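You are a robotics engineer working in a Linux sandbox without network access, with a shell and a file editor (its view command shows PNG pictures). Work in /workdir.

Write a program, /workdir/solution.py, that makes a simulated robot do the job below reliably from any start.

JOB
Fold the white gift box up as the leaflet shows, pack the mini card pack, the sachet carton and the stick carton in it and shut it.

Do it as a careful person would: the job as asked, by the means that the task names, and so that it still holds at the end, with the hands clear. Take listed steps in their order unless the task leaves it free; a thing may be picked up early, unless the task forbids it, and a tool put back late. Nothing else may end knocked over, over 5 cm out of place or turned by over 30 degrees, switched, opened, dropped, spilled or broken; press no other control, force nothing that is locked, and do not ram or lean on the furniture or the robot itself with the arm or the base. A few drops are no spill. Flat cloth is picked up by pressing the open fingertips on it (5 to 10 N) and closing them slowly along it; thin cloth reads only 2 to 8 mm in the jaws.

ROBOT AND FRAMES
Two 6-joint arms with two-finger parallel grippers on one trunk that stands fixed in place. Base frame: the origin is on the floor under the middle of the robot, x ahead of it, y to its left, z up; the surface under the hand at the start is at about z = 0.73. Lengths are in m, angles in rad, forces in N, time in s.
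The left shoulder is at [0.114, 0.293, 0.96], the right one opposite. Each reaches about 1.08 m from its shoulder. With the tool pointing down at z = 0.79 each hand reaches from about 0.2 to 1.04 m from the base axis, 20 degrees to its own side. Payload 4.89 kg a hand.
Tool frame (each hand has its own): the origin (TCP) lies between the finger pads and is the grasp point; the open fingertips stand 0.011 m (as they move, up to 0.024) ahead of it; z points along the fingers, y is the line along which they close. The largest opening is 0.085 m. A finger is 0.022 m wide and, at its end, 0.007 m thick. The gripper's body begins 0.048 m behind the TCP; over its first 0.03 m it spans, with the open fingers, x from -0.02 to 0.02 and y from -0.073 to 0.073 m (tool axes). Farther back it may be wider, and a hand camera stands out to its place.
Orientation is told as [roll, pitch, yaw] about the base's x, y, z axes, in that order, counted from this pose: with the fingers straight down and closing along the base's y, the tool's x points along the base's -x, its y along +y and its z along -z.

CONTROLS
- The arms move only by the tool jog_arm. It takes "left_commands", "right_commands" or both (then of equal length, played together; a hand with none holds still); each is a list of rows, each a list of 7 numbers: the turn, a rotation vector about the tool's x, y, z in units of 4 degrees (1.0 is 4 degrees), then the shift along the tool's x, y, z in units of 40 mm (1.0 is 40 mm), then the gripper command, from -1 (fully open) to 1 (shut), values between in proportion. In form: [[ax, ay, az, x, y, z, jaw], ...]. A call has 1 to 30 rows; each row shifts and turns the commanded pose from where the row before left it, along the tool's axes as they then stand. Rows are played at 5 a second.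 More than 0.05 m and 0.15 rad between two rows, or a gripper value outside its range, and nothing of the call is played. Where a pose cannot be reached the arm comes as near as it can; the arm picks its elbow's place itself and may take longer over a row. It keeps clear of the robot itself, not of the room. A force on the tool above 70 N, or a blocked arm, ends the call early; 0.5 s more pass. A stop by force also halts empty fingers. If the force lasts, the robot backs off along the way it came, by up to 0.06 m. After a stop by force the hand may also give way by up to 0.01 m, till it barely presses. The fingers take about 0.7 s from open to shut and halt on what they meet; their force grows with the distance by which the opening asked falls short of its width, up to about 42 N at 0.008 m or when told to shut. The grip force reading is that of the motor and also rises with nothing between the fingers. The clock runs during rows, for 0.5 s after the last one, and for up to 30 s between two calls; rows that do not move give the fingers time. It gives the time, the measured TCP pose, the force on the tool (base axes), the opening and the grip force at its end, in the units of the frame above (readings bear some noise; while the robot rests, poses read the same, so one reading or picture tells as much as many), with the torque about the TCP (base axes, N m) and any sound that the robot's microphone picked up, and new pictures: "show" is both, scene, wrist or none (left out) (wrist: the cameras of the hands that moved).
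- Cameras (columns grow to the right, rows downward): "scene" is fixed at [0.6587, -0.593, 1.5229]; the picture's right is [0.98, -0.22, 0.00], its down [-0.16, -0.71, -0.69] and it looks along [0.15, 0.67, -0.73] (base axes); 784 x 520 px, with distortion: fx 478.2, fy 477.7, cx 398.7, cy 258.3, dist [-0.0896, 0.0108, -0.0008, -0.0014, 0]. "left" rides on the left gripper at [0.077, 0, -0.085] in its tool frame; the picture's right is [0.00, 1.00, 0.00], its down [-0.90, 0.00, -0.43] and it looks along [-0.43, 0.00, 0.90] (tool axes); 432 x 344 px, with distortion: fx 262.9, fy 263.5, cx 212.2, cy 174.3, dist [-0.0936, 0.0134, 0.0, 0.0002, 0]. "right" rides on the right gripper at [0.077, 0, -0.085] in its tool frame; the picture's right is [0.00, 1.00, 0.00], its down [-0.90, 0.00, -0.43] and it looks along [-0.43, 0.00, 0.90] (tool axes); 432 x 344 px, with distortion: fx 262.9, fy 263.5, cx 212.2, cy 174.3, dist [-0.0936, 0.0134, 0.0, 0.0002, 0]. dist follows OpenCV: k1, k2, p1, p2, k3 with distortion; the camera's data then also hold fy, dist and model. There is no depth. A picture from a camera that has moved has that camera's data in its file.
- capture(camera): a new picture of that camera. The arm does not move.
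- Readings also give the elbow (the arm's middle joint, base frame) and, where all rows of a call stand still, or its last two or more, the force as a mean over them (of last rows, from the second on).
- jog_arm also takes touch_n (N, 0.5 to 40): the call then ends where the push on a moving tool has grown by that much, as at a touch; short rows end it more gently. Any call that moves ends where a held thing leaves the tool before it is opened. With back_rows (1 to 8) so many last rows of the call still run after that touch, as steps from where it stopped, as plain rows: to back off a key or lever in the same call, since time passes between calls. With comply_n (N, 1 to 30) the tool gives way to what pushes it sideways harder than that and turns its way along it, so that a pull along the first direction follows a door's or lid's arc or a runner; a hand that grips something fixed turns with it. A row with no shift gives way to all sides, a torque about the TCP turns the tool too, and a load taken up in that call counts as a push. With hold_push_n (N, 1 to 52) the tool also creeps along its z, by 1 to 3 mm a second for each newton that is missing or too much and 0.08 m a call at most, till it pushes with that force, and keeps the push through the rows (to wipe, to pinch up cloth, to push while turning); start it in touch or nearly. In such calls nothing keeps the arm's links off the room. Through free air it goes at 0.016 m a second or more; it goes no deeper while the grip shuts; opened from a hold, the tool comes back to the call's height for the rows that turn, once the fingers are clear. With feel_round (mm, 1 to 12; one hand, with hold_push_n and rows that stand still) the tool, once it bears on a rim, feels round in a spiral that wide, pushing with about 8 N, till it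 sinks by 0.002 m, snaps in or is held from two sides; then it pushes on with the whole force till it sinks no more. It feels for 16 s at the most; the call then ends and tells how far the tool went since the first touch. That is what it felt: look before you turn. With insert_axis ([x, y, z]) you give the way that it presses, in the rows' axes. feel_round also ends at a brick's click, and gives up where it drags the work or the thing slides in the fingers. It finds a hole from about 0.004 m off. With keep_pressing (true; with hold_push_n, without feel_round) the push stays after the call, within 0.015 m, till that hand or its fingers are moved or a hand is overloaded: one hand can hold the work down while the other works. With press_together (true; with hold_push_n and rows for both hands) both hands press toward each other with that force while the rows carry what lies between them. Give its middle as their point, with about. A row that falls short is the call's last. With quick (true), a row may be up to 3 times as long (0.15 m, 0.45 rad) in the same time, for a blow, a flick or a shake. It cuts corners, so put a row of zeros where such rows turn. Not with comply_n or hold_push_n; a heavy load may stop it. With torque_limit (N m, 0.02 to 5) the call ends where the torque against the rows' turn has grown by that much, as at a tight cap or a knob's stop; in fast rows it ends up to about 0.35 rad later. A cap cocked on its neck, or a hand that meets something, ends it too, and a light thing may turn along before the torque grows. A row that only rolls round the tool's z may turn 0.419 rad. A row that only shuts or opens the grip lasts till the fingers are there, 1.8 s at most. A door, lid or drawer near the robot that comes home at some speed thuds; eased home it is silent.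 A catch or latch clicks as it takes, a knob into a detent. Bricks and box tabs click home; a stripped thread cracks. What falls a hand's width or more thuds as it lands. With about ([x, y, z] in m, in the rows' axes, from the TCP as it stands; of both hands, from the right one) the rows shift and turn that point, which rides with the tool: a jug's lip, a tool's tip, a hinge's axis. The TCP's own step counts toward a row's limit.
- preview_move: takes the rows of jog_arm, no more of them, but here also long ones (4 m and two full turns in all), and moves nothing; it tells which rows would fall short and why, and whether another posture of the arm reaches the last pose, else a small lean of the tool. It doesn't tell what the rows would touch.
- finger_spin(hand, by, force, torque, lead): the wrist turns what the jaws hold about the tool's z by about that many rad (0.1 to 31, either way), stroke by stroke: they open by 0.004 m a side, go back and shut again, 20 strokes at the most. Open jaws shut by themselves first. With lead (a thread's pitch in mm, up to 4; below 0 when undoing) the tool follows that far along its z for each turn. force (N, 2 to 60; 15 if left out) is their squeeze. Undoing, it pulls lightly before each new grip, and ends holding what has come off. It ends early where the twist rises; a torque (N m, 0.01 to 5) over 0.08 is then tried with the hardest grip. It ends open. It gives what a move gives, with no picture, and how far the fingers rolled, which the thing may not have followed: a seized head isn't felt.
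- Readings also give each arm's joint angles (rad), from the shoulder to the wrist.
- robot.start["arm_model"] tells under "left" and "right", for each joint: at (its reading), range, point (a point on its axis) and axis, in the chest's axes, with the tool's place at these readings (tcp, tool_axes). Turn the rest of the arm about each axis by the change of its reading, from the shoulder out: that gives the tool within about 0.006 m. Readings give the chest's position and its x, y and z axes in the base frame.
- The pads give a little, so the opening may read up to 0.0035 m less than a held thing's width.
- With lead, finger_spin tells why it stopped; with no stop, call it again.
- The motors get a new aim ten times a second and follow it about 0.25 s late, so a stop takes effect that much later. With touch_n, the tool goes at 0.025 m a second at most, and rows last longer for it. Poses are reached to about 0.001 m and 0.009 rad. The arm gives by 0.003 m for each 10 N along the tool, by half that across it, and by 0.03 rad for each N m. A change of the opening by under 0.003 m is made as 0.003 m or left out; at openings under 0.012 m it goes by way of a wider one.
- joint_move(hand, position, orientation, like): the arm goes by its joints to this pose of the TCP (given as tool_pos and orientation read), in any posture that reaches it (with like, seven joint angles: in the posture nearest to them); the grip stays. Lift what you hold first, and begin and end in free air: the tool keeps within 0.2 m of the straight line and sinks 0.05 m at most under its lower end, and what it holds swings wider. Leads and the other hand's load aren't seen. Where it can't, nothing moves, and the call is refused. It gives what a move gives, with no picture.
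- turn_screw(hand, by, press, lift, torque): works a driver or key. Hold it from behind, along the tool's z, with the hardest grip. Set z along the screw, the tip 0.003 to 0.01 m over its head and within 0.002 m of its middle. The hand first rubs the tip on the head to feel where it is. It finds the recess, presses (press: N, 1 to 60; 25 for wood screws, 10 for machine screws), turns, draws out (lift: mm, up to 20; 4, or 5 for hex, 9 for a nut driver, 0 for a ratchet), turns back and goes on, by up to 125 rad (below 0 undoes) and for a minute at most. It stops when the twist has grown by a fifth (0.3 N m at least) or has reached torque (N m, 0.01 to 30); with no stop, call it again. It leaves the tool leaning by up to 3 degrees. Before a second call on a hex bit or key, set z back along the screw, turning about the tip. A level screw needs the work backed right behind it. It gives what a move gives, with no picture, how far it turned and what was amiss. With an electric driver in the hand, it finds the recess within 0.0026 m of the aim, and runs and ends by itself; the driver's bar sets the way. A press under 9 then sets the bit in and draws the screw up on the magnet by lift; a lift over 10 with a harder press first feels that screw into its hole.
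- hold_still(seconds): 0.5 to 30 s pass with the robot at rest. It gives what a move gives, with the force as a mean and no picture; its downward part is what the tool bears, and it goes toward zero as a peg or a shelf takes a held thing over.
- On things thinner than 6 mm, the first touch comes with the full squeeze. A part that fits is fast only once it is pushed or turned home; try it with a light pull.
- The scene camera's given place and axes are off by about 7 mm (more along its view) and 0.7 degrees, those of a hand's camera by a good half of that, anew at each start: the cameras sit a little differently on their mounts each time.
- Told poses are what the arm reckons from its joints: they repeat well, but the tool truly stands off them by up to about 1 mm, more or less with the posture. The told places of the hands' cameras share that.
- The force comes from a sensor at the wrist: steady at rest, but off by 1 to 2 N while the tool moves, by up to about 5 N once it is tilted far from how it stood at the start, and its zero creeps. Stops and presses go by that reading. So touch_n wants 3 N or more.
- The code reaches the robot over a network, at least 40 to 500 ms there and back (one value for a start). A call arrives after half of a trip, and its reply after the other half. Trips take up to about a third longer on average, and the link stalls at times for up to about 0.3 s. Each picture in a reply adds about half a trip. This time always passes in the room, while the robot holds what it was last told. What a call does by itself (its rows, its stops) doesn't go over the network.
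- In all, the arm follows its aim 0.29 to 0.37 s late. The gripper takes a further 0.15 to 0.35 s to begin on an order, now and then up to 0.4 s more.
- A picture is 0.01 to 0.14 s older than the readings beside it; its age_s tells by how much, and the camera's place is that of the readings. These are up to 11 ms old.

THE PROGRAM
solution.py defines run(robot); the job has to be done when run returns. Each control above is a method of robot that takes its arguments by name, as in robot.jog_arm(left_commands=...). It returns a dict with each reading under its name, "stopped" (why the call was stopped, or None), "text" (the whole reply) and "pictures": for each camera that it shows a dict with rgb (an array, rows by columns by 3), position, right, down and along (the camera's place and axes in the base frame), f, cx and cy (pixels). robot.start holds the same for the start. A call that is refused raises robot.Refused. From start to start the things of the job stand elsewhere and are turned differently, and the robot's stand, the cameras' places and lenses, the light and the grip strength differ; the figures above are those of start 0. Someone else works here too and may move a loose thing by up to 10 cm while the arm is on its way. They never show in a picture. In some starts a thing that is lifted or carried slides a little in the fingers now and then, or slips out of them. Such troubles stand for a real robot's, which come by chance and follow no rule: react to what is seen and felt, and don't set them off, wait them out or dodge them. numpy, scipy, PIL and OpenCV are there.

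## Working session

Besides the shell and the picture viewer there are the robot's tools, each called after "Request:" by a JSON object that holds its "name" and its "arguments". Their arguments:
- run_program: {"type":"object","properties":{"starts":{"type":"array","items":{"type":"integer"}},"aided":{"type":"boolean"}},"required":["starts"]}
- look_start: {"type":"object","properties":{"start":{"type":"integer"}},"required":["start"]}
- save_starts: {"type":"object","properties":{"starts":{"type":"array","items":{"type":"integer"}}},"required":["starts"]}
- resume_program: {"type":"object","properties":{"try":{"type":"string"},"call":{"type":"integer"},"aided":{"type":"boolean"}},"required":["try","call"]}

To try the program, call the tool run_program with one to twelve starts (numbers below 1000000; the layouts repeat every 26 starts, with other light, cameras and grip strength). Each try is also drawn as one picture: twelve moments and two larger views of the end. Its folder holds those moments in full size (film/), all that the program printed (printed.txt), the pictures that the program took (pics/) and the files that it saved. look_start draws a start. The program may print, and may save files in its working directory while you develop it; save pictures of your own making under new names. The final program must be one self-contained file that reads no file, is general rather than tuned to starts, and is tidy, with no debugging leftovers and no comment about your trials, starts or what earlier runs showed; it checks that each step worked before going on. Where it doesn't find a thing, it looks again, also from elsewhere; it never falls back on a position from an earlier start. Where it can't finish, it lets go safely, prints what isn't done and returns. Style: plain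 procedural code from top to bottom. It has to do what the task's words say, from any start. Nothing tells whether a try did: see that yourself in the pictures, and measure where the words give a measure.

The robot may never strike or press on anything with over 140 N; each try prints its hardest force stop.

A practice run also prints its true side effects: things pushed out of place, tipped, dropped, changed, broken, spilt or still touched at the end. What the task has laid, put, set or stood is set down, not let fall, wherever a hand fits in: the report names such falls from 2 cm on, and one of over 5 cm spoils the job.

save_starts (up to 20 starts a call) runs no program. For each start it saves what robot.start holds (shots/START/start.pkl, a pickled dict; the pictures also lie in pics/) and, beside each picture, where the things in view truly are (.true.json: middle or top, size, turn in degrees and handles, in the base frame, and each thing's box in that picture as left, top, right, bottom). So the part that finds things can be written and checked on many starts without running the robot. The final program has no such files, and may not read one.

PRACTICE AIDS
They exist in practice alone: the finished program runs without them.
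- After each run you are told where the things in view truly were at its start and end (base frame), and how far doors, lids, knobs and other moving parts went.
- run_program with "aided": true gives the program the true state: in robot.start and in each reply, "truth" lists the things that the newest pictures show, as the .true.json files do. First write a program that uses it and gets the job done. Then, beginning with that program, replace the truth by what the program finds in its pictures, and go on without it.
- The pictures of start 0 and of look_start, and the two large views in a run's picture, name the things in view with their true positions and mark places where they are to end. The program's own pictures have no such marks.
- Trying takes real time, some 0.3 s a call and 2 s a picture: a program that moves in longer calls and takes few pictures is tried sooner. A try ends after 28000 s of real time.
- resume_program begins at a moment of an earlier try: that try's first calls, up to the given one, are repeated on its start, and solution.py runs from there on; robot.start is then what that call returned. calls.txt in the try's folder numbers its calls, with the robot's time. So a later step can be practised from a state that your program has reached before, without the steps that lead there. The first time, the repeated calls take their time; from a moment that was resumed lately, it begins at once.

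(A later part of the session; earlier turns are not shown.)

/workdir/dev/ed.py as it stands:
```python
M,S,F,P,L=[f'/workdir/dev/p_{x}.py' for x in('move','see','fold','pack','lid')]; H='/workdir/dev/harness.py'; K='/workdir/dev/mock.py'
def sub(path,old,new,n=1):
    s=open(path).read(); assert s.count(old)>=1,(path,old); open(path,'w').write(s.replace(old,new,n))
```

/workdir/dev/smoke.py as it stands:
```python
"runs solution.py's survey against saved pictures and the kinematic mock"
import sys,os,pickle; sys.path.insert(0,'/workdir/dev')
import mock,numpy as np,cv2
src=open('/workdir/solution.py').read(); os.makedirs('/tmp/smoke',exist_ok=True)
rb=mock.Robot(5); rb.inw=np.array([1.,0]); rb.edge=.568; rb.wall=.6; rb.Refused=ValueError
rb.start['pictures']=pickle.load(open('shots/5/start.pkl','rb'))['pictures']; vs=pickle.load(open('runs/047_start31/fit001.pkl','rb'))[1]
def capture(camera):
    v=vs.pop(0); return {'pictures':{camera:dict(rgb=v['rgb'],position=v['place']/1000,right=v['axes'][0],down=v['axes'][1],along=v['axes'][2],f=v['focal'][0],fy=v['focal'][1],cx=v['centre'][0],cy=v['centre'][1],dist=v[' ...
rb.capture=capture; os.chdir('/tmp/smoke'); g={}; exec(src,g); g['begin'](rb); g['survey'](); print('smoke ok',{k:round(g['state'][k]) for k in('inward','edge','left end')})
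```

Request:
{"name": "run_program", "arguments": {"starts": [53,46,66,43,49,30,51,36], "aided": true}}

```text
start 53: the program ran to its end; ended at 767 s after 298 calls; force stops 0; side effects: none; picture: runs/051_start53/film.png
truly, at the start (base frame, m): white gift box middle [0.554, -0.578, 0.731], turned 133.0 degrees; mini card pack middle [0.801, -0.339, 0.742], turned 2.0 degrees; white gift box inside top [0.553, -0.579, 0.733], turned 133.0 degrees; sachet carton middle [0.798, -0.259, 0.742], turned 1.0 degrees; stick carton middle [0.803, -0.406, 0.742], turned 3.0 degrees; white gift box right side middle [0.464, -0.483, 0.731], turned to 0.0 degrees (shut 90.0, open 0.0); white gift box right back ear middle [0.386, -0.556, 0.731], turned to 0.0 degrees (shut 90.0, open 0.0); white gift box right front ear middle [0.543, -0.409, 0.731], turned to -0.0 degrees (shut 90.0, open 0.0); white gift box right lid wing middle [0.312, -0.641, 0.731], turned to 0.0 degrees (shut 90.0, open 0.0); white gift box back wall middle [0.473, -0.654, 0.731], turned to -0.0 degrees (shut 90.0, open 0.0); white gift box front wall middle [0.635, -0.502, 0.731], turned to -0.0 degrees (shut 90.0, open 0.0); white gift box wall top middle [0.658, -0.479, 0.731], turned to -0.0 degrees (shut 90.0, open 0.0); white gift box lid middle [0.397, -0.726, 0.731], turned to 0.0 degrees (shut 90.0, open 0.0); white gift box inner wall middle [0.681, -0.458, 0.731], turned to -0.0 degrees (shut 90.0, open 0.0); white gift box left side middle [0.644, -0.673, 0.731], turned to 0.0 degrees (shut 90.0, open 0.0); white gift box left back ear middle [0.565, -0.746, 0.731], turned to 0.0 degrees (shut 90.0, open 0.0)
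truly, at the end (base frame, m): white gift box middle [0.587, -0.462, 0.731], turned 135.0 degrees; mini card pack middle [0.623, -0.489, 0.741], turned -45.0 degrees; sachet carton middle [0.561, -0.427, 0.741], turned -45.0 degrees; stick carton middle [0.55, -0.499, 0.741], turned -45.0 degrees; white gift box lid middle [0.582, -0.467, 0.788], turned to 93.4 degrees (shut 90.0, open 0.0); white gift box wall top middle [0.642, -0.406, 0.79], turned to 88.6 degrees (shut 90.0, open 0.0); white gift box left lid wing middle [0.651, -0.532, 0.765], turned to 95.8 degrees (shut 90.0, open 0.0); white gift box left side middle [0.659, -0.534, 0.761], turned to 89.7 degrees (shut 90.0, open 0.0); white gift box lid flap middle [0.637, -0.412, 0.761], turned to 86.4 degrees (shut 90.0, open 0.0); white gift box inner wall middle [0.64, -0.409, 0.761], turned to 90.7 degrees (shut 90.0, open 0.0); white gift box front wall middle [0.645, -0.404, 0.761], turned to 89.5 degrees (shut 90.0, open 0.0); white gift box back wall middle [0.529, -0.52, 0.761], turned to 87.9 degrees (shut 90.0, open 0.0); white gift box right lid wing middle [0.517, -0.398, 0.765], turned to 94.4 degrees (shut 90.0, open 0.0); white gift box right side middle [0.515, -0.39, 0.761], turned to 89.7 degrees (shut 90.0, open 0.0); gift tray middle [0.8, -0.327, 0.736], turned 2.0 degrees; box leaflet middle [0.754, -0.831, 0.863], turned -126.0 degrees
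truly, parts that move: white gift box right side turns from 90 (shut) to 0 (open) degrees: 0 at the start, 0 to 147 on the way, 89.7 at the end; white gift box right back ear turns from 90 (shut) to 0 (open) degrees: 0 at the start, -27.9 to 156.6 on the way, 89.6 at the end; white gift box right front ear turns from 90 (shut) to 0 (open) degrees: -0 at the start, -27.9 to 152.9 on the way, 89.6 at the end; white gift box right lid wing turns from 90 (shut) to 0 (open) degrees: 0 at the start, 0 to 160.3 on the way, 94.4 at the end; white gift box back wall turns from 90 (shut) to 0 (open) degrees: -0 at the start, -0.4 to 90.4 on the way, 87.9 at the end; white gift box front wall turns from 90 (shut) to 0 (open) degrees: -0 at the start, -0 to 90.5 on the way, 89.5 at the end; white gift box wall top turns from 90 (shut) to 0 (open) degrees: -0 at the start, -0.1 to 97.4 on the way, 88.6 at the end; white gift box lid turns from 90 (shut) to 0 (open) degrees: 0 at the start, -0.4 to 93.4 on the way, 93.4 at the end

start 46: the program ran to its end; ended at 778 s after 303 calls; force stops 0; side effects: none; picture: runs/051_start46/film.png
truly, at the start (base frame, m): white gift box middle [0.515, -0.587, 0.731], turned 153.0 degrees; mini card pack middle [0.755, -0.301, 0.742], turned 55.0 degrees; white gift box inside top [0.514, -0.588, 0.733], turned 153.0 degrees; sachet carton middle [0.689, -0.255, 0.742], turned 54.0 degrees; stick carton middle [0.81, -0.339, 0.742], turned 56.0 degrees; white gift box right side middle [0.399, -0.527, 0.731], turned to 0.0 degrees (shut 90.0, open 0.0); white gift box right front ear middle [0.449, -0.431, 0.731], turned to -0.0 degrees (shut 90.0, open 0.0); white gift box right back ear middle [0.35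, -0.622, 0.731], turned to 0.0 degrees (shut 90.0, open 0.0); white gift box front wall middle [0.566, -0.488, 0.731], turned to -0.0 degrees (shut 90.0, open 0.0); white gift box back wall middle [0.464, -0.685, 0.731], turned to -0.0 degrees (shut 90.0, open 0.0); white gift box wall top middle [0.581, -0.46, 0.731], turned to -0.0 degrees (shut 90.0, open 0.0); white gift box inner wall middle [0.596, -0.431, 0.731], turned to -0.0 degrees (shut 90.0, open 0.0); white gift box right lid wing middle [0.308, -0.727, 0.731], turned to 0.0 degrees (shut 90.0, open 0.0); white gift box lid middle [0.415, -0.779, 0.731], turned to 0.0 degrees (shut 90.0, open 0.0); white gift box left side middle [0.631, -0.647, 0.731], turned to 0.0 degrees (shut 90.0, open 0.0); white gift box left front ear middle [0.68, -0.551, 0.731], turned to -0.0 degrees (shut 90.0, open 0.0)
truly, at the end (base frame, m): white gift box middle [0.565, -0.41, 0.731], turned 136.0 degrees; white gift box inside top [0.563, -0.412, 0.733], turned 136.0 degrees; sachet carton middle [0.538, -0.378, 0.741], turned -44.0 degrees; white gift box lid middle [0.56, -0.416, 0.789], turned to 92.5 degrees (shut 90.0, open 0.0); white gift box wall top middle [0.619, -0.354, 0.79], turned to 89.5 degrees (shut 90.0, open 0.0); white gift box left side middle [0.638, -0.481, 0.761], turned to 89.7 degrees (shut 90.0, open 0.0); white gift box lid flap middle [0.614, -0.36, 0.764], turned to 87.4 degrees (shut 90.0, open 0.0); white gift box inner wall middle [0.617, -0.357, 0.761], turned to 89.8 degrees (shut 90.0, open 0.0); white gift box back wall middle [0.507, -0.47, 0.761], turned to 87.9 degrees (shut 90.0, open 0.0); white gift box front wall middle [0.622, -0.352, 0.761], turned to 89.5 degrees (shut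 90.0, open 0.0); white gift box right lid wing middle [0.494, -0.347, 0.767], turned to 95.7 degrees (shut 90.0, open 0.0); white gift box right front ear middle [0.567, -0.304, 0.761], turned to 89.6 degrees (shut 90.0, open 0.0); white gift box right side middle [0.492, -0.34, 0.761], turned to 89.5 degrees (shut 90.0, open 0.0); gift tray middle [0.745, -0.294, 0.736], turned 55.0 degrees; box leaflet middle [0.754, -0.821, 0.863], turned -130.0 degrees
truly, parts that move: white gift box right side turns from 90 (shut) to 0 (open) degrees: 0 at the start, 0 to 151.4 on the way, 89.5 at the end; white gift box right front ear turns from 90 (shut) to 0 (open) degrees: -0 at the start, -45.8 to 155 on the way, 89.6 at the end; white gift box right back ear turns from 90 (shut) to 0 (open) degrees: 0 at the start, -45.7 to 155.9 on the way, 89.5 at the end; white gift box front wall turns from 90 (shut) to 0 (open) degrees: -0 at the start, -0 to 90.4 on the way, 89.5 at the end; white gift box back wall turns from 90 (shut) to 0 (open) degrees: -0 at the start, -0.1 to 90.4 on the way, 87.9 at the end; white gift box wall top turns from 90 (shut) to 0 (open) degrees: -0 at the start, -0 to 98 on the way, 89.5 at the end; white gift box inner wall turns from 90 (shut) to 0 (open) degrees: -0 at the start, -0 to 109.3 on the way, 89.8 at the end; white gift box right lid wing turns from 90 (shut) to 0 (open) degrees: 0 at the start, 0 to 162.5 on the way, 95.7 at the end

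start 66: the program ran to its end; ended at 926 s after 325 calls; force stops 1, the hardest at 70 N; side effects: none; picture: runs/051_start66/film.png
truly, at the start (base frame, m): white gift box middle [0.734, 0.149, 0.731], turned -169.0 degrees; mini card pack middle [0.688, 0.512, 0.742], turned -163.0 degrees; white gift box inside top [0.735, 0.148, 0.733], turned -169.0 degrees; sachet carton middle [0.711, 0.435, 0.742], turned -164.0 degrees; stick carton middle [0.669, 0.576, 0.742], turned -162.0 degrees; gift tray middle [0.692, 0.5, 0.736], turned -163.0 degrees; white gift box right side middle [0.606, 0.124, 0.731], turned to 0.0 degrees (shut 90.0, open 0.0); white gift box right back ear middle [0.628, 0.018, 0.731], turned to 0.0 degrees (shut 90.0, open 0.0); white gift box right front ear middle [0.585, 0.229, 0.731], turned to -0.0 degrees (shut 90.0, open 0.0); white gift box right lid wing middle [0.66, -0.089, 0.731], turned to 0.0 degrees (shut 90.0, open 0.0); white gift box inner wall middle [0.7, 0.321, 0.731], turned to -0.0 degrees (shut 90.0, open 0.0); white gift box wall top middle [0.706, 0.29, 0.731], turned to -0.0 degrees (shut 90.0, open 0.0); white gift box back wall middle [0.756, 0.041, 0.731], turned to -0.0 degrees (shut 90.0, open 0.0); white gift box front wall middle [0.713, 0.258, 0.731], turned to -0.0 degrees (shut 90.0, open 0.0); white gift box lid middle [0.777, -0.063, 0.731], turned to 0.0 degrees (shut 90.0, open 0.0)
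truly, at the end (base frame, m): white gift box middle [0.69, -0.03, 0.731], turned -180.0 degrees; mini card pack middle [0.735, -0.028, 0.741], turned 180.0 degrees; white gift box inside top [0.69, -0.032, 0.733], turned -180.0 degrees; sachet carton middle [0.647, -0.027, 0.741], turned -180.0 degrees; stick carton middle [0.688, -0.088, 0.741], turned 180.0 degrees; white gift box lid middle [0.69, -0.037, 0.788], turned to 93.1 degrees (shut 90.0, open 0.0); white gift box wall top middle [0.69, 0.048, 0.789], turned to 92.0 degrees (shut 90.0, open 0.0); white gift box left lid wing middle [0.786, -0.034, 0.766], turned to 94.6 degrees (shut 90.0, open 0.0); white gift box left side middle [0.792, -0.03, 0.761], turned to 90.6 degrees (shut 90.0, open 0.0); white gift box left back ear middle [0.763, -0.108, 0.76], turned to 89.5 degrees (shut 90.0, open 0.0); white gift box lid flap middle [0.69, 0.04, 0.762], turned to 86.8 degrees (shut 90.0, open 0.0); white gift box inner wall middle [0.69, 0.044, 0.761], turned to 87.3 degrees (shut 90.0, open 0.0); white gift box back wall middle [0.691, -0.113, 0.761], turned to 87.9 degrees (shut 90.0, open 0.0); white gift box front wall middle [0.69, 0.052, 0.761], turned to 89.5 degrees (shut 90.0, open 0.0); white gift box right lid wing middle [0.596, -0.035, 0.766], turned to 96.0 degrees (shut 90.0, open 0.0); white gift box right front ear middle [0.618, 0.048, 0.761], turned to 89.6 degrees (shut 90.0, open 0.0)
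truly, parts that move: white gift box right side turns from 90 (shut) to 0 (open) degrees: 0 at the start, 0 to 149.2 on the way, 89.5 at the end; white gift box right back ear turns from 90 (shut) to 0 (open) degrees: 0 at the start, -37 to 155.7 on the way, 89.5 at the end; white gift box right front ear turns from 90 (shut) to 0 (open) degrees: -0 at the start, -37.1 to 158.5 on the way, 89.6 at the end; white gift box right lid wing turns from 90 (shut) to 0 (open) degrees: 0 at the start, 0 to 162.8 on the way, 96 at the end; white gift box inner wall turns from 90 (shut) to 0 (open) degrees: -0 at the start, -0 to 109.5 on the way, 87.3 at the end; white gift box wall top turns from 90 (shut) to 0 (open) degrees: -0 at the start, -0 to 96.3 on the way, 92 at the end; white gift box back wall turns from 90 (shut) to 0 (open) degrees: -0 at the start, -0.4 to 90.4 on the way, 87.9 at the end; white gift box front wall turns from 90 (shut) to 0 (open) degrees: -0 at the start, -0 to 90.5 on the way, 89.5 at the end

start 43: the program ran to its end; ended at 930 s after 385 calls; force stops 0; side effects: none; picture: runs/051_start43/film.png
truly, at the start (base frame, m): white gift box middle [0.796, 0.04, 0.731], turned -173.0 degrees; mini card pack middle [0.813, 0.372, 0.742], turned 15.0 degrees; white gift box inside top [0.797, 0.038, 0.733], turned -173.0 degrees; sachet carton middle [0.792, 0.449, 0.742], turned 14.0 degrees; stick carton middle [0.831, 0.307, 0.742], turned 16.0 degrees; white gift box right back ear middle [0.679, -0.082, 0.731], turned to 0.0 degrees (shut 90.0, open 0.0); white gift box right lid wing middle [0.703, -0.192, 0.731], turned to 0.0 degrees (shut 90.0, open 0.0); white gift box right side middle [0.667, 0.025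, 0.731], turned to 0.0 degrees (shut 90.0, open 0.0); white gift box back wall middle [0.809, -0.07, 0.731], turned to -0.0 degrees (shut 90.0, open 0.0); white gift box lid middle [0.822, -0.175, 0.731], turned to 0.0 degrees (shut 90.0, open 0.0); white gift box right front ear middle [0.654, 0.132, 0.731], turned to -0.0 degrees (shut 90.0, open 0.0); white gift box lid flap middle [0.833, -0.275, 0.731], turned to 0.0 degrees (shut 90.0, open 0.0); white gift box front wall middle [0.783, 0.15, 0.731], turned to -0.0 degrees (shut 90.0, open 0.0); gift tray middle [0.81, 0.383, 0.736], turned 15.0 degrees; white gift box wall top middle [0.78, 0.182, 0.731], turned to -0.0 degrees (shut 90.0, open 0.0); white gift box left back ear middle [0.939, -0.052, 0.731], turned to 0.0 degrees (shut 90.0, open 0.0)
truly, at the end (base frame, m): white gift box middle [0.691, -0.032, 0.731], turned -180.0 degrees; mini card pack middle [0.733, -0.026, 0.741], turned 0.0 degrees; white gift box inside top [0.691, -0.034, 0.733], turned -180.0 degrees; sachet carton middle [0.647, -0.027, 0.741], turned 0.0 degrees; stick carton middle [0.691, -0.084, 0.741], turned 1.0 degrees; white gift box lid middle [0.691, -0.039, 0.792], turned to 90.7 degrees (shut 90.0, open 0.0); white gift box wall top middle [0.69, 0.046, 0.789], turned to 90.6 degrees (shut 90.0, open 0.0); white gift box left lid wing middle [0.786, -0.035, 0.769], turned to 94.6 degrees (shut 90.0, open 0.0); white gift box left side middle [0.793, -0.031, 0.761], turned to 89.5 degrees (shut 90.0, open 0.0); white gift box lid flap middle [0.69, 0.038, 0.769], turned to 88.9 degrees (shut 90.0, open 0.0); white gift box left back ear middle [0.764, -0.11, 0.761], turned to 89.5 degrees (shut 90.0, open 0.0);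 white gift box inner wall middle [0.69, 0.043, 0.761], turned to 88.7 degrees (shut 90.0, open 0.0); white gift box front wall middle [0.69, 0.05, 0.761], turned to 89.5 degrees (shut 90.0, open 0.0); white gift box back wall middle [0.691, -0.115, 0.761], turned to 87.7 degrees (shut 90.0, open 0.0); white gift box right lid wing middle [0.596, -0.036, 0.769], turned to 94.3 degrees (shut 90.0, open 0.0); white gift box right back ear middle [0.619, -0.111, 0.761], turned to 89.5 degrees (shut 90.0, open 0.0)
truly, parts that move: white gift box right back ear turns from 90 (shut) to 0 (open) degrees: 0 at the start, -34.6 to 155 on the way, 89.5 at the end; white gift box right lid wing turns from 90 (shut) to 0 (open) degrees: 0 at the start, 0 to 160.2 on the way, 94.3 at the end; white gift box right side turns from 90 (shut) to 0 (open) degrees: 0 at the start, 0 to 148.6 on the way, 89.5 at the end; white gift box back wall turns from 90 (shut) to 0 (open) degrees: -0 at the start, -0.1 to 90.4 on the way, 87.7 at the end; white gift box lid turns from 90 (shut) to 0 (open) degrees: 0 at the start, -0.6 to 90.7 on the way, 90.7 at the end; white gift box right front ear turns from 90 (shut) to 0 (open) degrees: -0 at the start, -34.7 to 153.7 on the way, 89.6 at the end; white gift box lid flap turns from 90 (shut) to 0 (open) degrees: 0 at the start, 0 to 135.1 on the way, 88.9 at the end; white gift box front wall turns from 90 (shut) to 0 (open) degrees: -0 at the start, -0 to 90.5 on the way, 89.5 at the end

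start 49: the program ran to its end; ended at 763 s after 296 calls; force stops 0; side effects: none; picture: runs/051_start49/film.png
truly, at the start (base frame, m): white gift box middle [0.801, -0.004, 0.731], turned 156.0 degrees; mini card pack middle [0.818, 0.39, 0.742], turned 169.0 degrees; white gift box inside top [0.8, -0.005, 0.733], turned 156.0 degrees; sachet carton middle [0.802, 0.311, 0.742], turned 168.0 degrees; stick carton middle [0.831, 0.455, 0.742], turned 170.0 degrees; white gift box right lid wing middle [0.602, -0.155, 0.731], turned to 0.0 degrees (shut 90.0, open 0.0); white gift box right back ear middle [0.638, -0.048, 0.731], turned to 0.0 degrees (shut 90.0, open 0.0); white gift box lid middle [0.712, -0.201, 0.731], turned to 0.0 degrees (shut 90.0, open 0.0); white gift box back wall middle [0.755, -0.105, 0.731], turned to -0.0 degrees (shut 90.0, open 0.0); white gift box right side middle [0.682, 0.05, 0.731], turned to 0.0 degrees (shut 90.0, open 0.0); white gift box lid flap middle [0.67, -0.293, 0.731], turned to 0.0 degrees (shut 90.0, open 0.0); white gift box left lid wing middle [0.819, -0.253, 0.731], turned to 0.0 degrees (shut 90.0, open 0.0); white gift box left back ear middle [0.875, -0.156, 0.731], turned to 0.0 degrees (shut 90.0, open 0.0); white gift box right front ear middle [0.727, 0.148, 0.731], turned to -0.0 degrees (shut 90.0, open 0.0); gift tray middle [0.816, 0.378, 0.736], turned 169.0 degrees; white gift box left side middle [0.92, -0.058, 0.731], turned to 0.0 degrees (shut 90.0, open 0.0)
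truly, at the end (base frame, m): white gift box middle [0.692, -0.031, 0.731], turned -180.0 degrees; mini card pack middle [0.737, -0.025, 0.741], turned 180.0 degrees; white gift box inside top [0.692, -0.033, 0.733], turned -180.0 degrees; sachet carton middle [0.649, -0.025, 0.741], turned 180.0 degrees; stick carton middle [0.692, -0.085, 0.741], turned 180.0 degrees; white gift box lid middle [0.692, -0.038, 0.788], turned to 93.1 degrees (shut 90.0, open 0.0); white gift box wall top middle [0.692, 0.048, 0.789], turned to 91.8 degrees (shut 90.0, open 0.0); white gift box left lid wing middle [0.787, -0.035, 0.766], turned to 94.8 degrees (shut 90.0, open 0.0); white gift box left side middle [0.794, -0.031, 0.761], turned to 89.6 degrees (shut 90.0, open 0.0); white gift box lid flap middle [0.692, 0.039, 0.762], turned to 86.8 degrees (shut 90.0, open 0.0); white gift box left back ear middle [0.764, -0.109, 0.761], turned to 89.5 degrees (shut 90.0, open 0.0); white gift box inner wall middle [0.692, 0.044, 0.761], turned to 87.5 degrees (shut 90.0, open 0.0); white gift box front wall middle [0.692, 0.051, 0.761], turned to 89.5 degrees (shut 90.0, open 0.0); white gift box back wall middle [0.692, -0.113, 0.761], turned to 87.9 degrees (shut 90.0, open 0.0); white gift box right lid wing middle [0.597, -0.035, 0.766], turned to 95.1 degrees (shut 90.0, open 0.0); white gift box right back ear middle [0.62, -0.109, 0.761], turned to 89.5 degrees (shut 90.0, open 0.0)
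truly, parts that move: white gift box right lid wing turns from 90 (shut) to 0 (open) degrees: 0 at the start, 0 to 161.5 on the way, 95.1 at the end; white gift box right back ear turns from 90 (shut) to 0 (open) degrees: 0 at the start, -48.3 to 155.4 on the way, 89.5 at the end; white gift box lid turns from 90 (shut) to 0 (open) degrees: 0 at the start, -0.9 to 93.1 on the way, 93.1 at the end; white gift box back wall turns from 90 (shut) to 0 (open) degrees: -0 at the start, -0.1 to 90.4 on the way, 87.9 at the end; white gift box right side turns from 90 (shut) to 0 (open) degrees: 0 at the start, 0 to 152.1 on the way, 89.7 at the end; white gift box lid flap turns from 90 (shut) to 0 (open) degrees: 0 at the start, 0 to 135 on the way, 86.8 at the end; white gift box left lid wing turns from 90 (shut) to 0 (open) degrees: 0 at the start, 0 to 160.9 on the way, 94.8 at the end; white gift box left back ear turns from 90 (shut) to 0 (open) degrees: 0 at the start, -27.9 to 153.5 on the way, 89.5 at the end

start 30: the program ran to its end; ended at 972 s after 356 calls; force stops 0; side effects: none; picture: runs/051_start30/film.png
truly, at the start (base frame, m): white gift box middle [0.686, -0.357, 0.731], turned 148.0 degrees; mini card pack middle [0.95, -0.117, 0.742], turned -86.0 degrees; white gift box inside top [0.685, -0.358, 0.733], turned 148.0 degrees; sachet carton middle [1.03, -0.112, 0.742], turned -87.0 degrees; stick carton middle [0.883, -0.121, 0.742], turned -85.0 degrees; white gift box lid middle [0.572, -0.541, 0.731], turned to 0.0 degrees (shut 90.0, open 0.0); white gift box back wall middle [0.627, -0.451, 0.731], turned to -0.0 degrees (shut 90.0, open 0.0); white gift box left lid wing middle [0.672, -0.607, 0.731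], turned to 0.0 degrees (shut 90.0, open 0.0); white gift box right front ear middle [0.631, -0.197, 0.731], turned to -0.0 degrees (shut 90.0, open 0.0); white gift box left back ear middle [0.74, -0.517, 0.731], turned to 0.0 degrees (shut 90.0, open 0.0); white gift box right lid wing middle [0.468, -0.481, 0.731], turned to 0.0 degrees (shut 90.0, open 0.0); white gift box lid flap middle [0.519, -0.627, 0.731], turned to 0.0 degrees (shut 90.0, open 0.0); white gift box right back ear middle [0.518, -0.38, 0.731], turned to 0.0 degrees (shut 90.0, open 0.0); white gift box inner wall middle [0.778, -0.208, 0.731], turned to -0.0 degrees (shut 90.0, open 0.0); white gift box left side middle [0.797, -0.426, 0.731], turned to 0.0 degrees (shut 90.0, open 0.0); white gift box wall top middle [0.761, -0.235, 0.731], turned to -0.0 degrees (shut 90.0, open 0.0)
truly, at the end (base frame, m): white gift box middle [0.654, -0.321, 0.731], turned 136.0 degrees; mini card pack middle [0.69, -0.349, 0.754], turned 135.0 degrees; white gift box inside top [0.653, -0.322, 0.733], turned 136.0 degrees; sachet carton middle [1.023, -0.112, 0.742], turned -87.0 degrees; stick carton middle [0.644, -0.334, 0.741], turned 151.0 degrees; gift tray middle [0.962, -0.116, 0.736], turned -86.0 degrees; teal t-shirt middle [1.2, -0.428, 0.762], its own corners (two of the hem, then the upper outer ends) [[1.14, -0.376, 0.731], [1.197, -0.421, 0.731], [1.165, -0.533, 0.731], [1.215, -0.335, 0.731]], the middle of its top edge [1.243, -0.503, 0.735], 20% lying open; white gift box front wall middle [0.711, -0.263, 0.761], turned to 89.5 degrees (shut 90.0, open 0.0); white gift box wall top middle [0.709, -0.265, 0.79], turned to 87.3 degrees (shut 90.0, open 0.0); burner cap middle [1.045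, -0.242, 0.434], turned -135.0 degrees; white gift box left side middle [0.727, -0.392, 0.761], turned to 89.5 degrees (shut 90.0, open 0.0); burner tray middle [1.007, -0.334, 0.433], turned -135.0 degrees
truly, parts that move: white gift box lid turns from 90 (shut) to 0 (open) degrees: 0 at the start, -2.9 to 4.7 on the way, -0.6 at the end; white gift box back wall turns from 90 (shut) to 0 (open) degrees: -0 at the start, -0.1 to 56.7 on the way, 19.9 at the end; white gift box left lid wing turns from 90 (shut) to 0 (open) degrees: 0 at the start, 0 to 163.1 on the way, 96.3 at the end; white gift box right front ear turns from 90 (shut) to 0 (open) degrees: -0 at the start, -40.7 to 154.2 on the way, 89.6 at the end; white gift box left back ear turns from 90 (shut) to 0 (open) degrees: 0 at the start, -28.6 to 152.9 on the way, 88.3 at the end; white gift box right lid wing turns from 90 (shut) to 0 (open) degrees: 0 at the start, 0 to 160.9 on the way, 95 at the end; white gift box lid flap turns from 90 (shut) to 0 (open) degrees: 0 at the start, 0 to 130.5 on the way, 76.4 at the end; white gift box right back ear turns from 90 (shut) to 0 (open) degrees: 0 at the start, -40.6 to 156.7 on the way, 90.8 at the end

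start 51: the program ran to its end; ended at 970 s after 342 calls; force stops 1, the hardest at 86 N; side effects: none; picture: runs/051_start51/film.png
truly, at the start (base frame, m): white gift box middle [0.771, -0.003, 0.731], turned -176.0 degrees; mini card pack middle [0.832, 0.352, 0.742], turned 89.0 degrees; white gift box inside top [0.771, -0.005, 0.733], turned -176.0 degrees; sachet carton middle [0.752, 0.354, 0.742], turned 88.0 degrees; stick carton middle [0.899, 0.35, 0.742], turned 90.0 degrees; white gift box right back ear middle [0.647, -0.119, 0.731], turned to 0.0 degrees (shut 90.0, open 0.0); white gift box right side middle [0.64, -0.012, 0.731], turned to 0.0 degrees (shut 90.0, open 0.0); white gift box back wall middle [0.778, -0.114, 0.731], turned to -0.0 degrees (shut 90.0, open 0.0); white gift box right lid wing middle [0.665, -0.23, 0.731], turned to 0.0 degrees (shut 90.0, open 0.0); white gift box right front ear middle [0.634, 0.096, 0.731], turned to -0.0 degrees (shut 90.0, open 0.0); white gift box lid middle [0.784, -0.219, 0.731], turned to 0.0 degrees (shut 90.0, open 0.0); white gift box front wall middle [0.764, 0.107, 0.731], turned to -0.0 degrees (shut 90.0, open 0.0); white gift box wall top middle [0.762, 0.139, 0.731], turned to -0.0 degrees (shut 90.0, open 0.0); white gift box inner wall middle [0.76, 0.171, 0.731], turned to -0.0 degrees (shut 90.0, open 0.0); white gift box left back ear middle [0.908, -0.103, 0.731], turned to 0.0 degrees (shut 90.0, open 0.0); white gift box left side middle [0.901, 0.005, 0.731], turned to 0.0 degrees (shut 90.0, open 0.0)
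truly, at the end (base frame, m): white gift box middle [0.694, -0.027, 0.731], turned -179.0 degrees; mini card pack middle [0.736, -0.021, 0.741], turned -180.0 degrees; white gift box inside top [0.694, -0.029, 0.733], turned -179.0 degrees; sachet carton middle [0.652, -0.022, 0.741], turned -179.0 degrees; white gift box lid flap middle [0.694, -0.059, 0.909], turned to 79.6 degrees (shut 90.0, open 0.0); white gift box lid middle [0.695, -0.114, 0.845], turned to 65.1 degrees (shut 90.0, open 0.0); white gift box right lid wing middle [0.6, -0.094, 0.839], turned to 96.7 degrees (shut 90.0, open 0.0); white gift box back wall middle [0.695, -0.128, 0.754], turned to 49.5 degrees (shut 90.0, open 0.0); white gift box right back ear middle [0.613, -0.1, 0.767], turned to 103.3 degrees (shut 90.0, open 0.0); white gift box inner wall middle [0.692, 0.077, 0.784], turned to 63.3 degrees (shut 90.0, open 0.0); white gift box left side middle [0.803, -0.025, 0.76], turned to 74.1 degrees (shut 90.0, open 0.0); white gift box left front ear middle [0.774, 0.052, 0.767], turned to 90.2 degrees (shut 90.0, open 0.0); white gift box right front ear middle [0.612, 0.049, 0.767], turned to 90.8 degrees (shut 90.0, open 0.0); white gift box right side middle [0.584, -0.029, 0.76], turned to 74.7 degrees (shut 90.0, open 0.0); white gift box wall top middle [0.692, 0.103, 0.767], turned to 55.0 degrees (shut 90.0, open 0.0); white gift box front wall middle [0.692, 0.079, 0.748], turned to 34.0 degrees (shut 90.0, open 0.0)
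truly, parts that move: white gift box right back ear turns from 90 (shut) to 0 (open) degrees: 0 at the start, -43 to 162.4 on the way, 103.3 at the end; white gift box right side turns from 90 (shut) to 0 (open) degrees: 0 at the start, 0 to 150.7 on the way, 74.7 at the end; white gift box back wall turns from 90 (shut) to 0 (open) degrees: -0 at the start, -0.1 to 90.5 on the way, 49.5 at the end; white gift box right lid wing turns from 90 (shut) to 0 (open) degrees: 0 at the start, 0 to 162.5 on the way, 96.7 at the end; white gift box right front ear turns from 90 (shut) to 0 (open) degrees: -0 at the start, -43 to 156.1 on the way, 90.8 at the end; white gift box lid turns from 90 (shut) to 0 (open) degrees: 0 at the start, -0.7 to 108.9 on the way, 65.1 at the end; white gift box front wall turns from 90 (shut) to 0 (open) degrees: -0 at the start, -0 to 90.5 on the way, 34 at the end; white gift box wall top turns from 90 (shut) to 0 (open) degrees: -0 at the start, -0 to 97.6 on the way, 55 at the end

start 36: the program ran to its end; ended at 816 s after 307 calls; force stops 0; side effects: none; picture: runs/051_start36/film.png
truly, at the start (base frame, m): white gift box middle [0.779, 0.053, 0.731], turned 165.0 degrees; mini card pack middle [0.906, 0.329, 0.742], turned 78.0 degrees; white gift box inside top [0.779, 0.051, 0.733], turned 165.0 degrees; sachet carton middle [0.828, 0.345, 0.742], turned 77.0 degrees; stick carton middle [0.972, 0.315, 0.742], turned 79.0 degrees; white gift box right lid wing middle [0.606, -0.127, 0.731], turned to 0.0 degrees (shut 90.0, open 0.0); white gift box right back ear middle [0.625, -0.016, 0.731], turned to 0.0 degrees (shut 90.0, open 0.0); white gift box lid middle [0.722, -0.156, 0.731],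 turned to 0.0 degrees (shut 90.0, open 0.0); white gift box lid flap middle [0.695, -0.253, 0.731], turned to 0.0 degrees (shut 90.0, open 0.0); white gift box right front ear middle [0.682, 0.191, 0.731], turned to -0.0 degrees (shut 90.0, open 0.0); white gift box back wall middle [0.75, -0.054, 0.731], turned to -0.0 degrees (shut 90.0, open 0.0); white gift box right side middle [0.653, 0.087, 0.731], turned to -0.0 degrees (shut 90.0, open 0.0); white gift box left lid wing middle [0.836, -0.191, 0.731], turned to 0.0 degrees (shut 90.0, open 0.0); white gift box inner wall middle [0.826, 0.221, 0.731], turned to -0.0 degrees (shut 90.0, open 0.0); white gift box wall top middle [0.817, 0.191, 0.731], turned to -0.0 degrees (shut 90.0, open 0.0); white gift box front wall middle [0.808, 0.16, 0.731], turned to -0.0 degrees (shut 90.0, open 0.0)
truly, at the end (base frame, m): white gift box middle [0.74, -0.031, 0.731], turned 180.0 degrees; mini card pack middle [0.783, -0.027, 0.741], turned 0.0 degrees; white gift box inside top [0.74, -0.033, 0.733], turned 180.0 degrees; sachet carton middle [0.696, -0.027, 0.741], turned -1.0 degrees; stick carton middle [0.738, -0.084, 0.741], turned -1.0 degrees; white gift box lid middle [0.74, -0.038, 0.789], turned to 92.6 degrees (shut 90.0, open 0.0); white gift box wall top middle [0.741, 0.047, 0.79], turned to 90.0 degrees (shut 90.0, open 0.0); white gift box left lid wing middle [0.836, -0.036, 0.766], turned to 93.5 degrees (shut 90.0, open 0.0); white gift box back wall middle [0.74, -0.114, 0.761], turned to 87.9 degrees (shut 90.0, open 0.0); white gift box lid flap middle [0.741, 0.039, 0.764], turned to 87.2 degrees (shut 90.0, open 0.0); white gift box left back ear middle [0.812, -0.11, 0.761], turned to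 89.5 degrees (shut 90.0, open 0.0); white gift box left side middle [0.842, -0.032, 0.761], turned to 89.4 degrees (shut 90.0, open 0.0); white gift box inner wall middle [0.741, 0.043, 0.761], turned to 89.3 degrees (shut 90.0, open 0.0); white gift box right lid wing middle [0.645, -0.035, 0.766], turned to 95.1 degrees (shut 90.0, open 0.0); white gift box front wall middle [0.741, 0.05, 0.761], turned to 89.5 degrees (shut 90.0, open 0.0); white gift box right back ear middle [0.667, -0.109, 0.761], turned to 89.5 degrees (shut 90.0, open 0.0)
truly, parts that move: white gift box right lid wing turns from 90 (shut) to 0 (open) degrees: 0 at the start, 0 to 161.4 on the way, 95.1 at the end; white gift box right back ear turns from 90 (shut) to 0 (open) degrees: 0 at the start, -39.3 to 155.2 on the way, 89.5 at the end; white gift box lid turns from 90 (shut) to 0 (open) degrees: 0 at the start, -0.6 to 92.7 on the way, 92.6 at the end; white gift box lid flap turns from 90 (shut) to 0 (open) degrees: 0 at the start, 0 to 132.8 on the way, 87.2 at the end; white gift box right front ear turns from 90 (shut) to 0 (open) degrees: -0 at the start, -39.4 to 154.7 on the way, 89.6 at the end; white gift box back wall turns from 90 (shut) to 0 (open) degrees: -0 at the start, -0.1 to 90.4 on the way, 87.9 at the end; white gift box right side turns from 90 (shut) to 0 (open) degrees: -0 at the start, -0 to 149.8 on the way, 89.4 at the end; white gift box left lid wing turns from 90 (shut) to 0 (open) degrees: 0 at the start, 0 to 158.8 on the way, 93.5 at the end
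```

```bash
cd /workdir; dev/last 8 "PRINT|AMISS|MISS|FAIL|DONE| end |blocked|slip|left the|nudged|drawn" 150
```

```text
#### runs/051_start30
 end [789.49]
 AMISS ['back wall']
PRINT Trouble: the item slipped out of the fingers
FAIL Unfinished('the sachet carton could not be packed') ['pack:1201', 'pack_item:1188']
#### runs/051_start36
 end [591.4]
PRINT Trouble: the mini card pack is not in the fingers
DONE t816 05:43:10
#### runs/051_start43
 end [593.64]
PRINT Trouble: the sachet carton is not in the fingers
PRINT Trouble: the sachet carton is not in the fingers
 stop l [-111 -466 19] F [-0 -0 0] stopped in row 5 (left hand): the arm was blocked (forearm on somethin
 stop l [-111 -466 64] F [-0 0 0] stopped in row 3 (left hand): the arm was blocked; the commanded pose 
 MISS ['pack', 'pack_item', 'nudge'] [-111 -466 90] got [-111 -466 64] 0 q [-12 43 0 78 122 90 71]
PRINT Trouble: the left hand did not reach its place
PRINT Trouble: the sachet carton is not in the fingers
PRINT Trouble: the sachet carton is not in the fingers
 stop l [-110 -466 20] F [1 -1 0] stopped in row 5 (left hand): the arm was blocked (forearm on somethin
PRINT Trouble: the sachet carton is not in the fingers
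DONE t930 05:43:51
#### runs/051_start46
 end [540.63]
DONE t778 05:43:08
#### runs/051_start49
 end [588.56]
DONE t763 05:42:45
#### runs/051_start51
 end [586.88]
 AMISS ['near side', 'near back ear']
 AMISS ['back wall', 'lid']
FAIL Unfinished('the box was not found again') ['shut_box:1320', 'carry_out:862', 'locate:745']
#### runs/051_start53
 end [541.74]
DONE t767 05:42:42
#### runs/051_start66
 end [691.67]
 AMISS ['far side']
 AMISS ['back wall']
DONE t926 05:43:59
```

```bash
cd /workdir
f(){ cat runs/051_start$1/log.txt | sed 's/  */ /g; s/\[ /[/g; s/ \]/]/g; s/\. / /g; s/\.\]/]/g; s/ wt:86\/[0-9]* iw:94\/[0-9]*//; s/: the force on the tool changed.*//' | cut -c1-140; }; f 51 | grep -v "item\|station\|grasp\|^set" | sed -n '/== fold_ears/,$p' | grep -v "fit.*moved.*[0-9]$" ; echo; f 66 | grep -B3 -A3 "AMISS\|70 N\|above"
```

```text
== fold_ears t151 05:37:36 cpu9
 stop r [-116 -15 46] F [-2 1 -1] stopped in row 17 (right hand)
 AMISS ['near side', 'near back ear']
 stop r [-115 -16 47] F [-2 0 -0] stopped in row 17 (right hand)
 stop l [108 -15 48] F [-0 -0 -1] stopped in row 19 (left hand)
== fold_front t372 05:39:28 cpu11
pinch l t414 [28 -77 12] e [-1.6 0.6 0] F [-2 3 1] w13.2 
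seat l t422 [24 -76 64] e [0 0 0] F [7 -3 26] w0.0 
== fold_lid_panels t436 05:40:04 cpu12
== lift_lid t610 05:41:29 cpu13
== pack t672 05:42:03 cpu14
 survey19 [692 -33.3] 180 [0.65, 0.72] err [-0 0.3] 0.0 fw:90/52
 stop l [44 -4 19] F [0 0 -0] stopped in row 19 (left hand)
 stop l [43 -4 8] F [-0 0 1] stopped in row 4 (left hand)
 stop l [-44 -4 12] F [-0 0 0] stopped in row 19 (left hand)
 stop l [2 53 7] F [0 0 1] stopped in row 19 (left hand)
== shut_box t814 05:43:14 cpu17
 AMISS ['back wall', 'lid']
 stop r [41 28 146] F [0 1 1] stopped in row 5 (right hand): the force on the tool passed its limit 
FAIL Unfinished('the box was not found again') ['shut_box:1320', 'carry_out:862', 'locate:745']
left [249.7 -219.7 150.7] e [-0.3 -0.2 -0.1] F [-0 0.4 -0.1] q [14 2 0 125 127 90 -22]
right [-19.6 30.3 250.5] e [0 0 0] F [0 0 0] q [14 39 0 58 89 78 53]
time: 966.8
fl:80 l:65 nw:97 bw:50 nbe:103 iw:63 fs:74 ffe:90 nfe:91 ns:75 wt:55 fw:34

 station [100.0, 120.0]
 stop r [-88 16 50] F [-2 -1 3] stopped in row 21 (right hand): the force on the tool passed its limit
 fit4 t98 moved [2.2 1.2] -1.0 sh0.92 err [1.4 0.1] -0.1 fs:67/67 ffe:5/0 fbe:4/0
 AMISS ['far side']
 fit5 t148 moved [-0.1 -0.2] -0.2 sh0.92 err [1.7 0.4] -0.1 fs:91/91 ffe:-30/-31 fbe:-31/-31
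 station [60.0, 120.0]
 fit6 t166 moved [1.2 -0.3] -0.0 sh0.92 err [1 0.2] -0.0
--
 fit14 t608 moved [0.1 0.1] 0.1 sh0.84 err [2.2 0.3] 0.0 wt:86/92 nw:97/96
== lift_lid t610 05:41:14 cpu12
 fit15 t654 moved [-2.9 0] 0.5 sh0.92 err [0.7 0.2] 0.2 wt:86/92 bw:4/8 l:4/-3
 AMISS ['back wall']
 fit16 t696 moved [-2.3 0.2] 0.7 sh0.93 err [0.1 0.1] -0.1 wt:86/92 bw:14/19 l:6/-1
 station [122.0, 35.0]
 fit17 t714 moved [0.4 0.3] 0.3 sh0.92 err [1.5 0.4] 0.3
```

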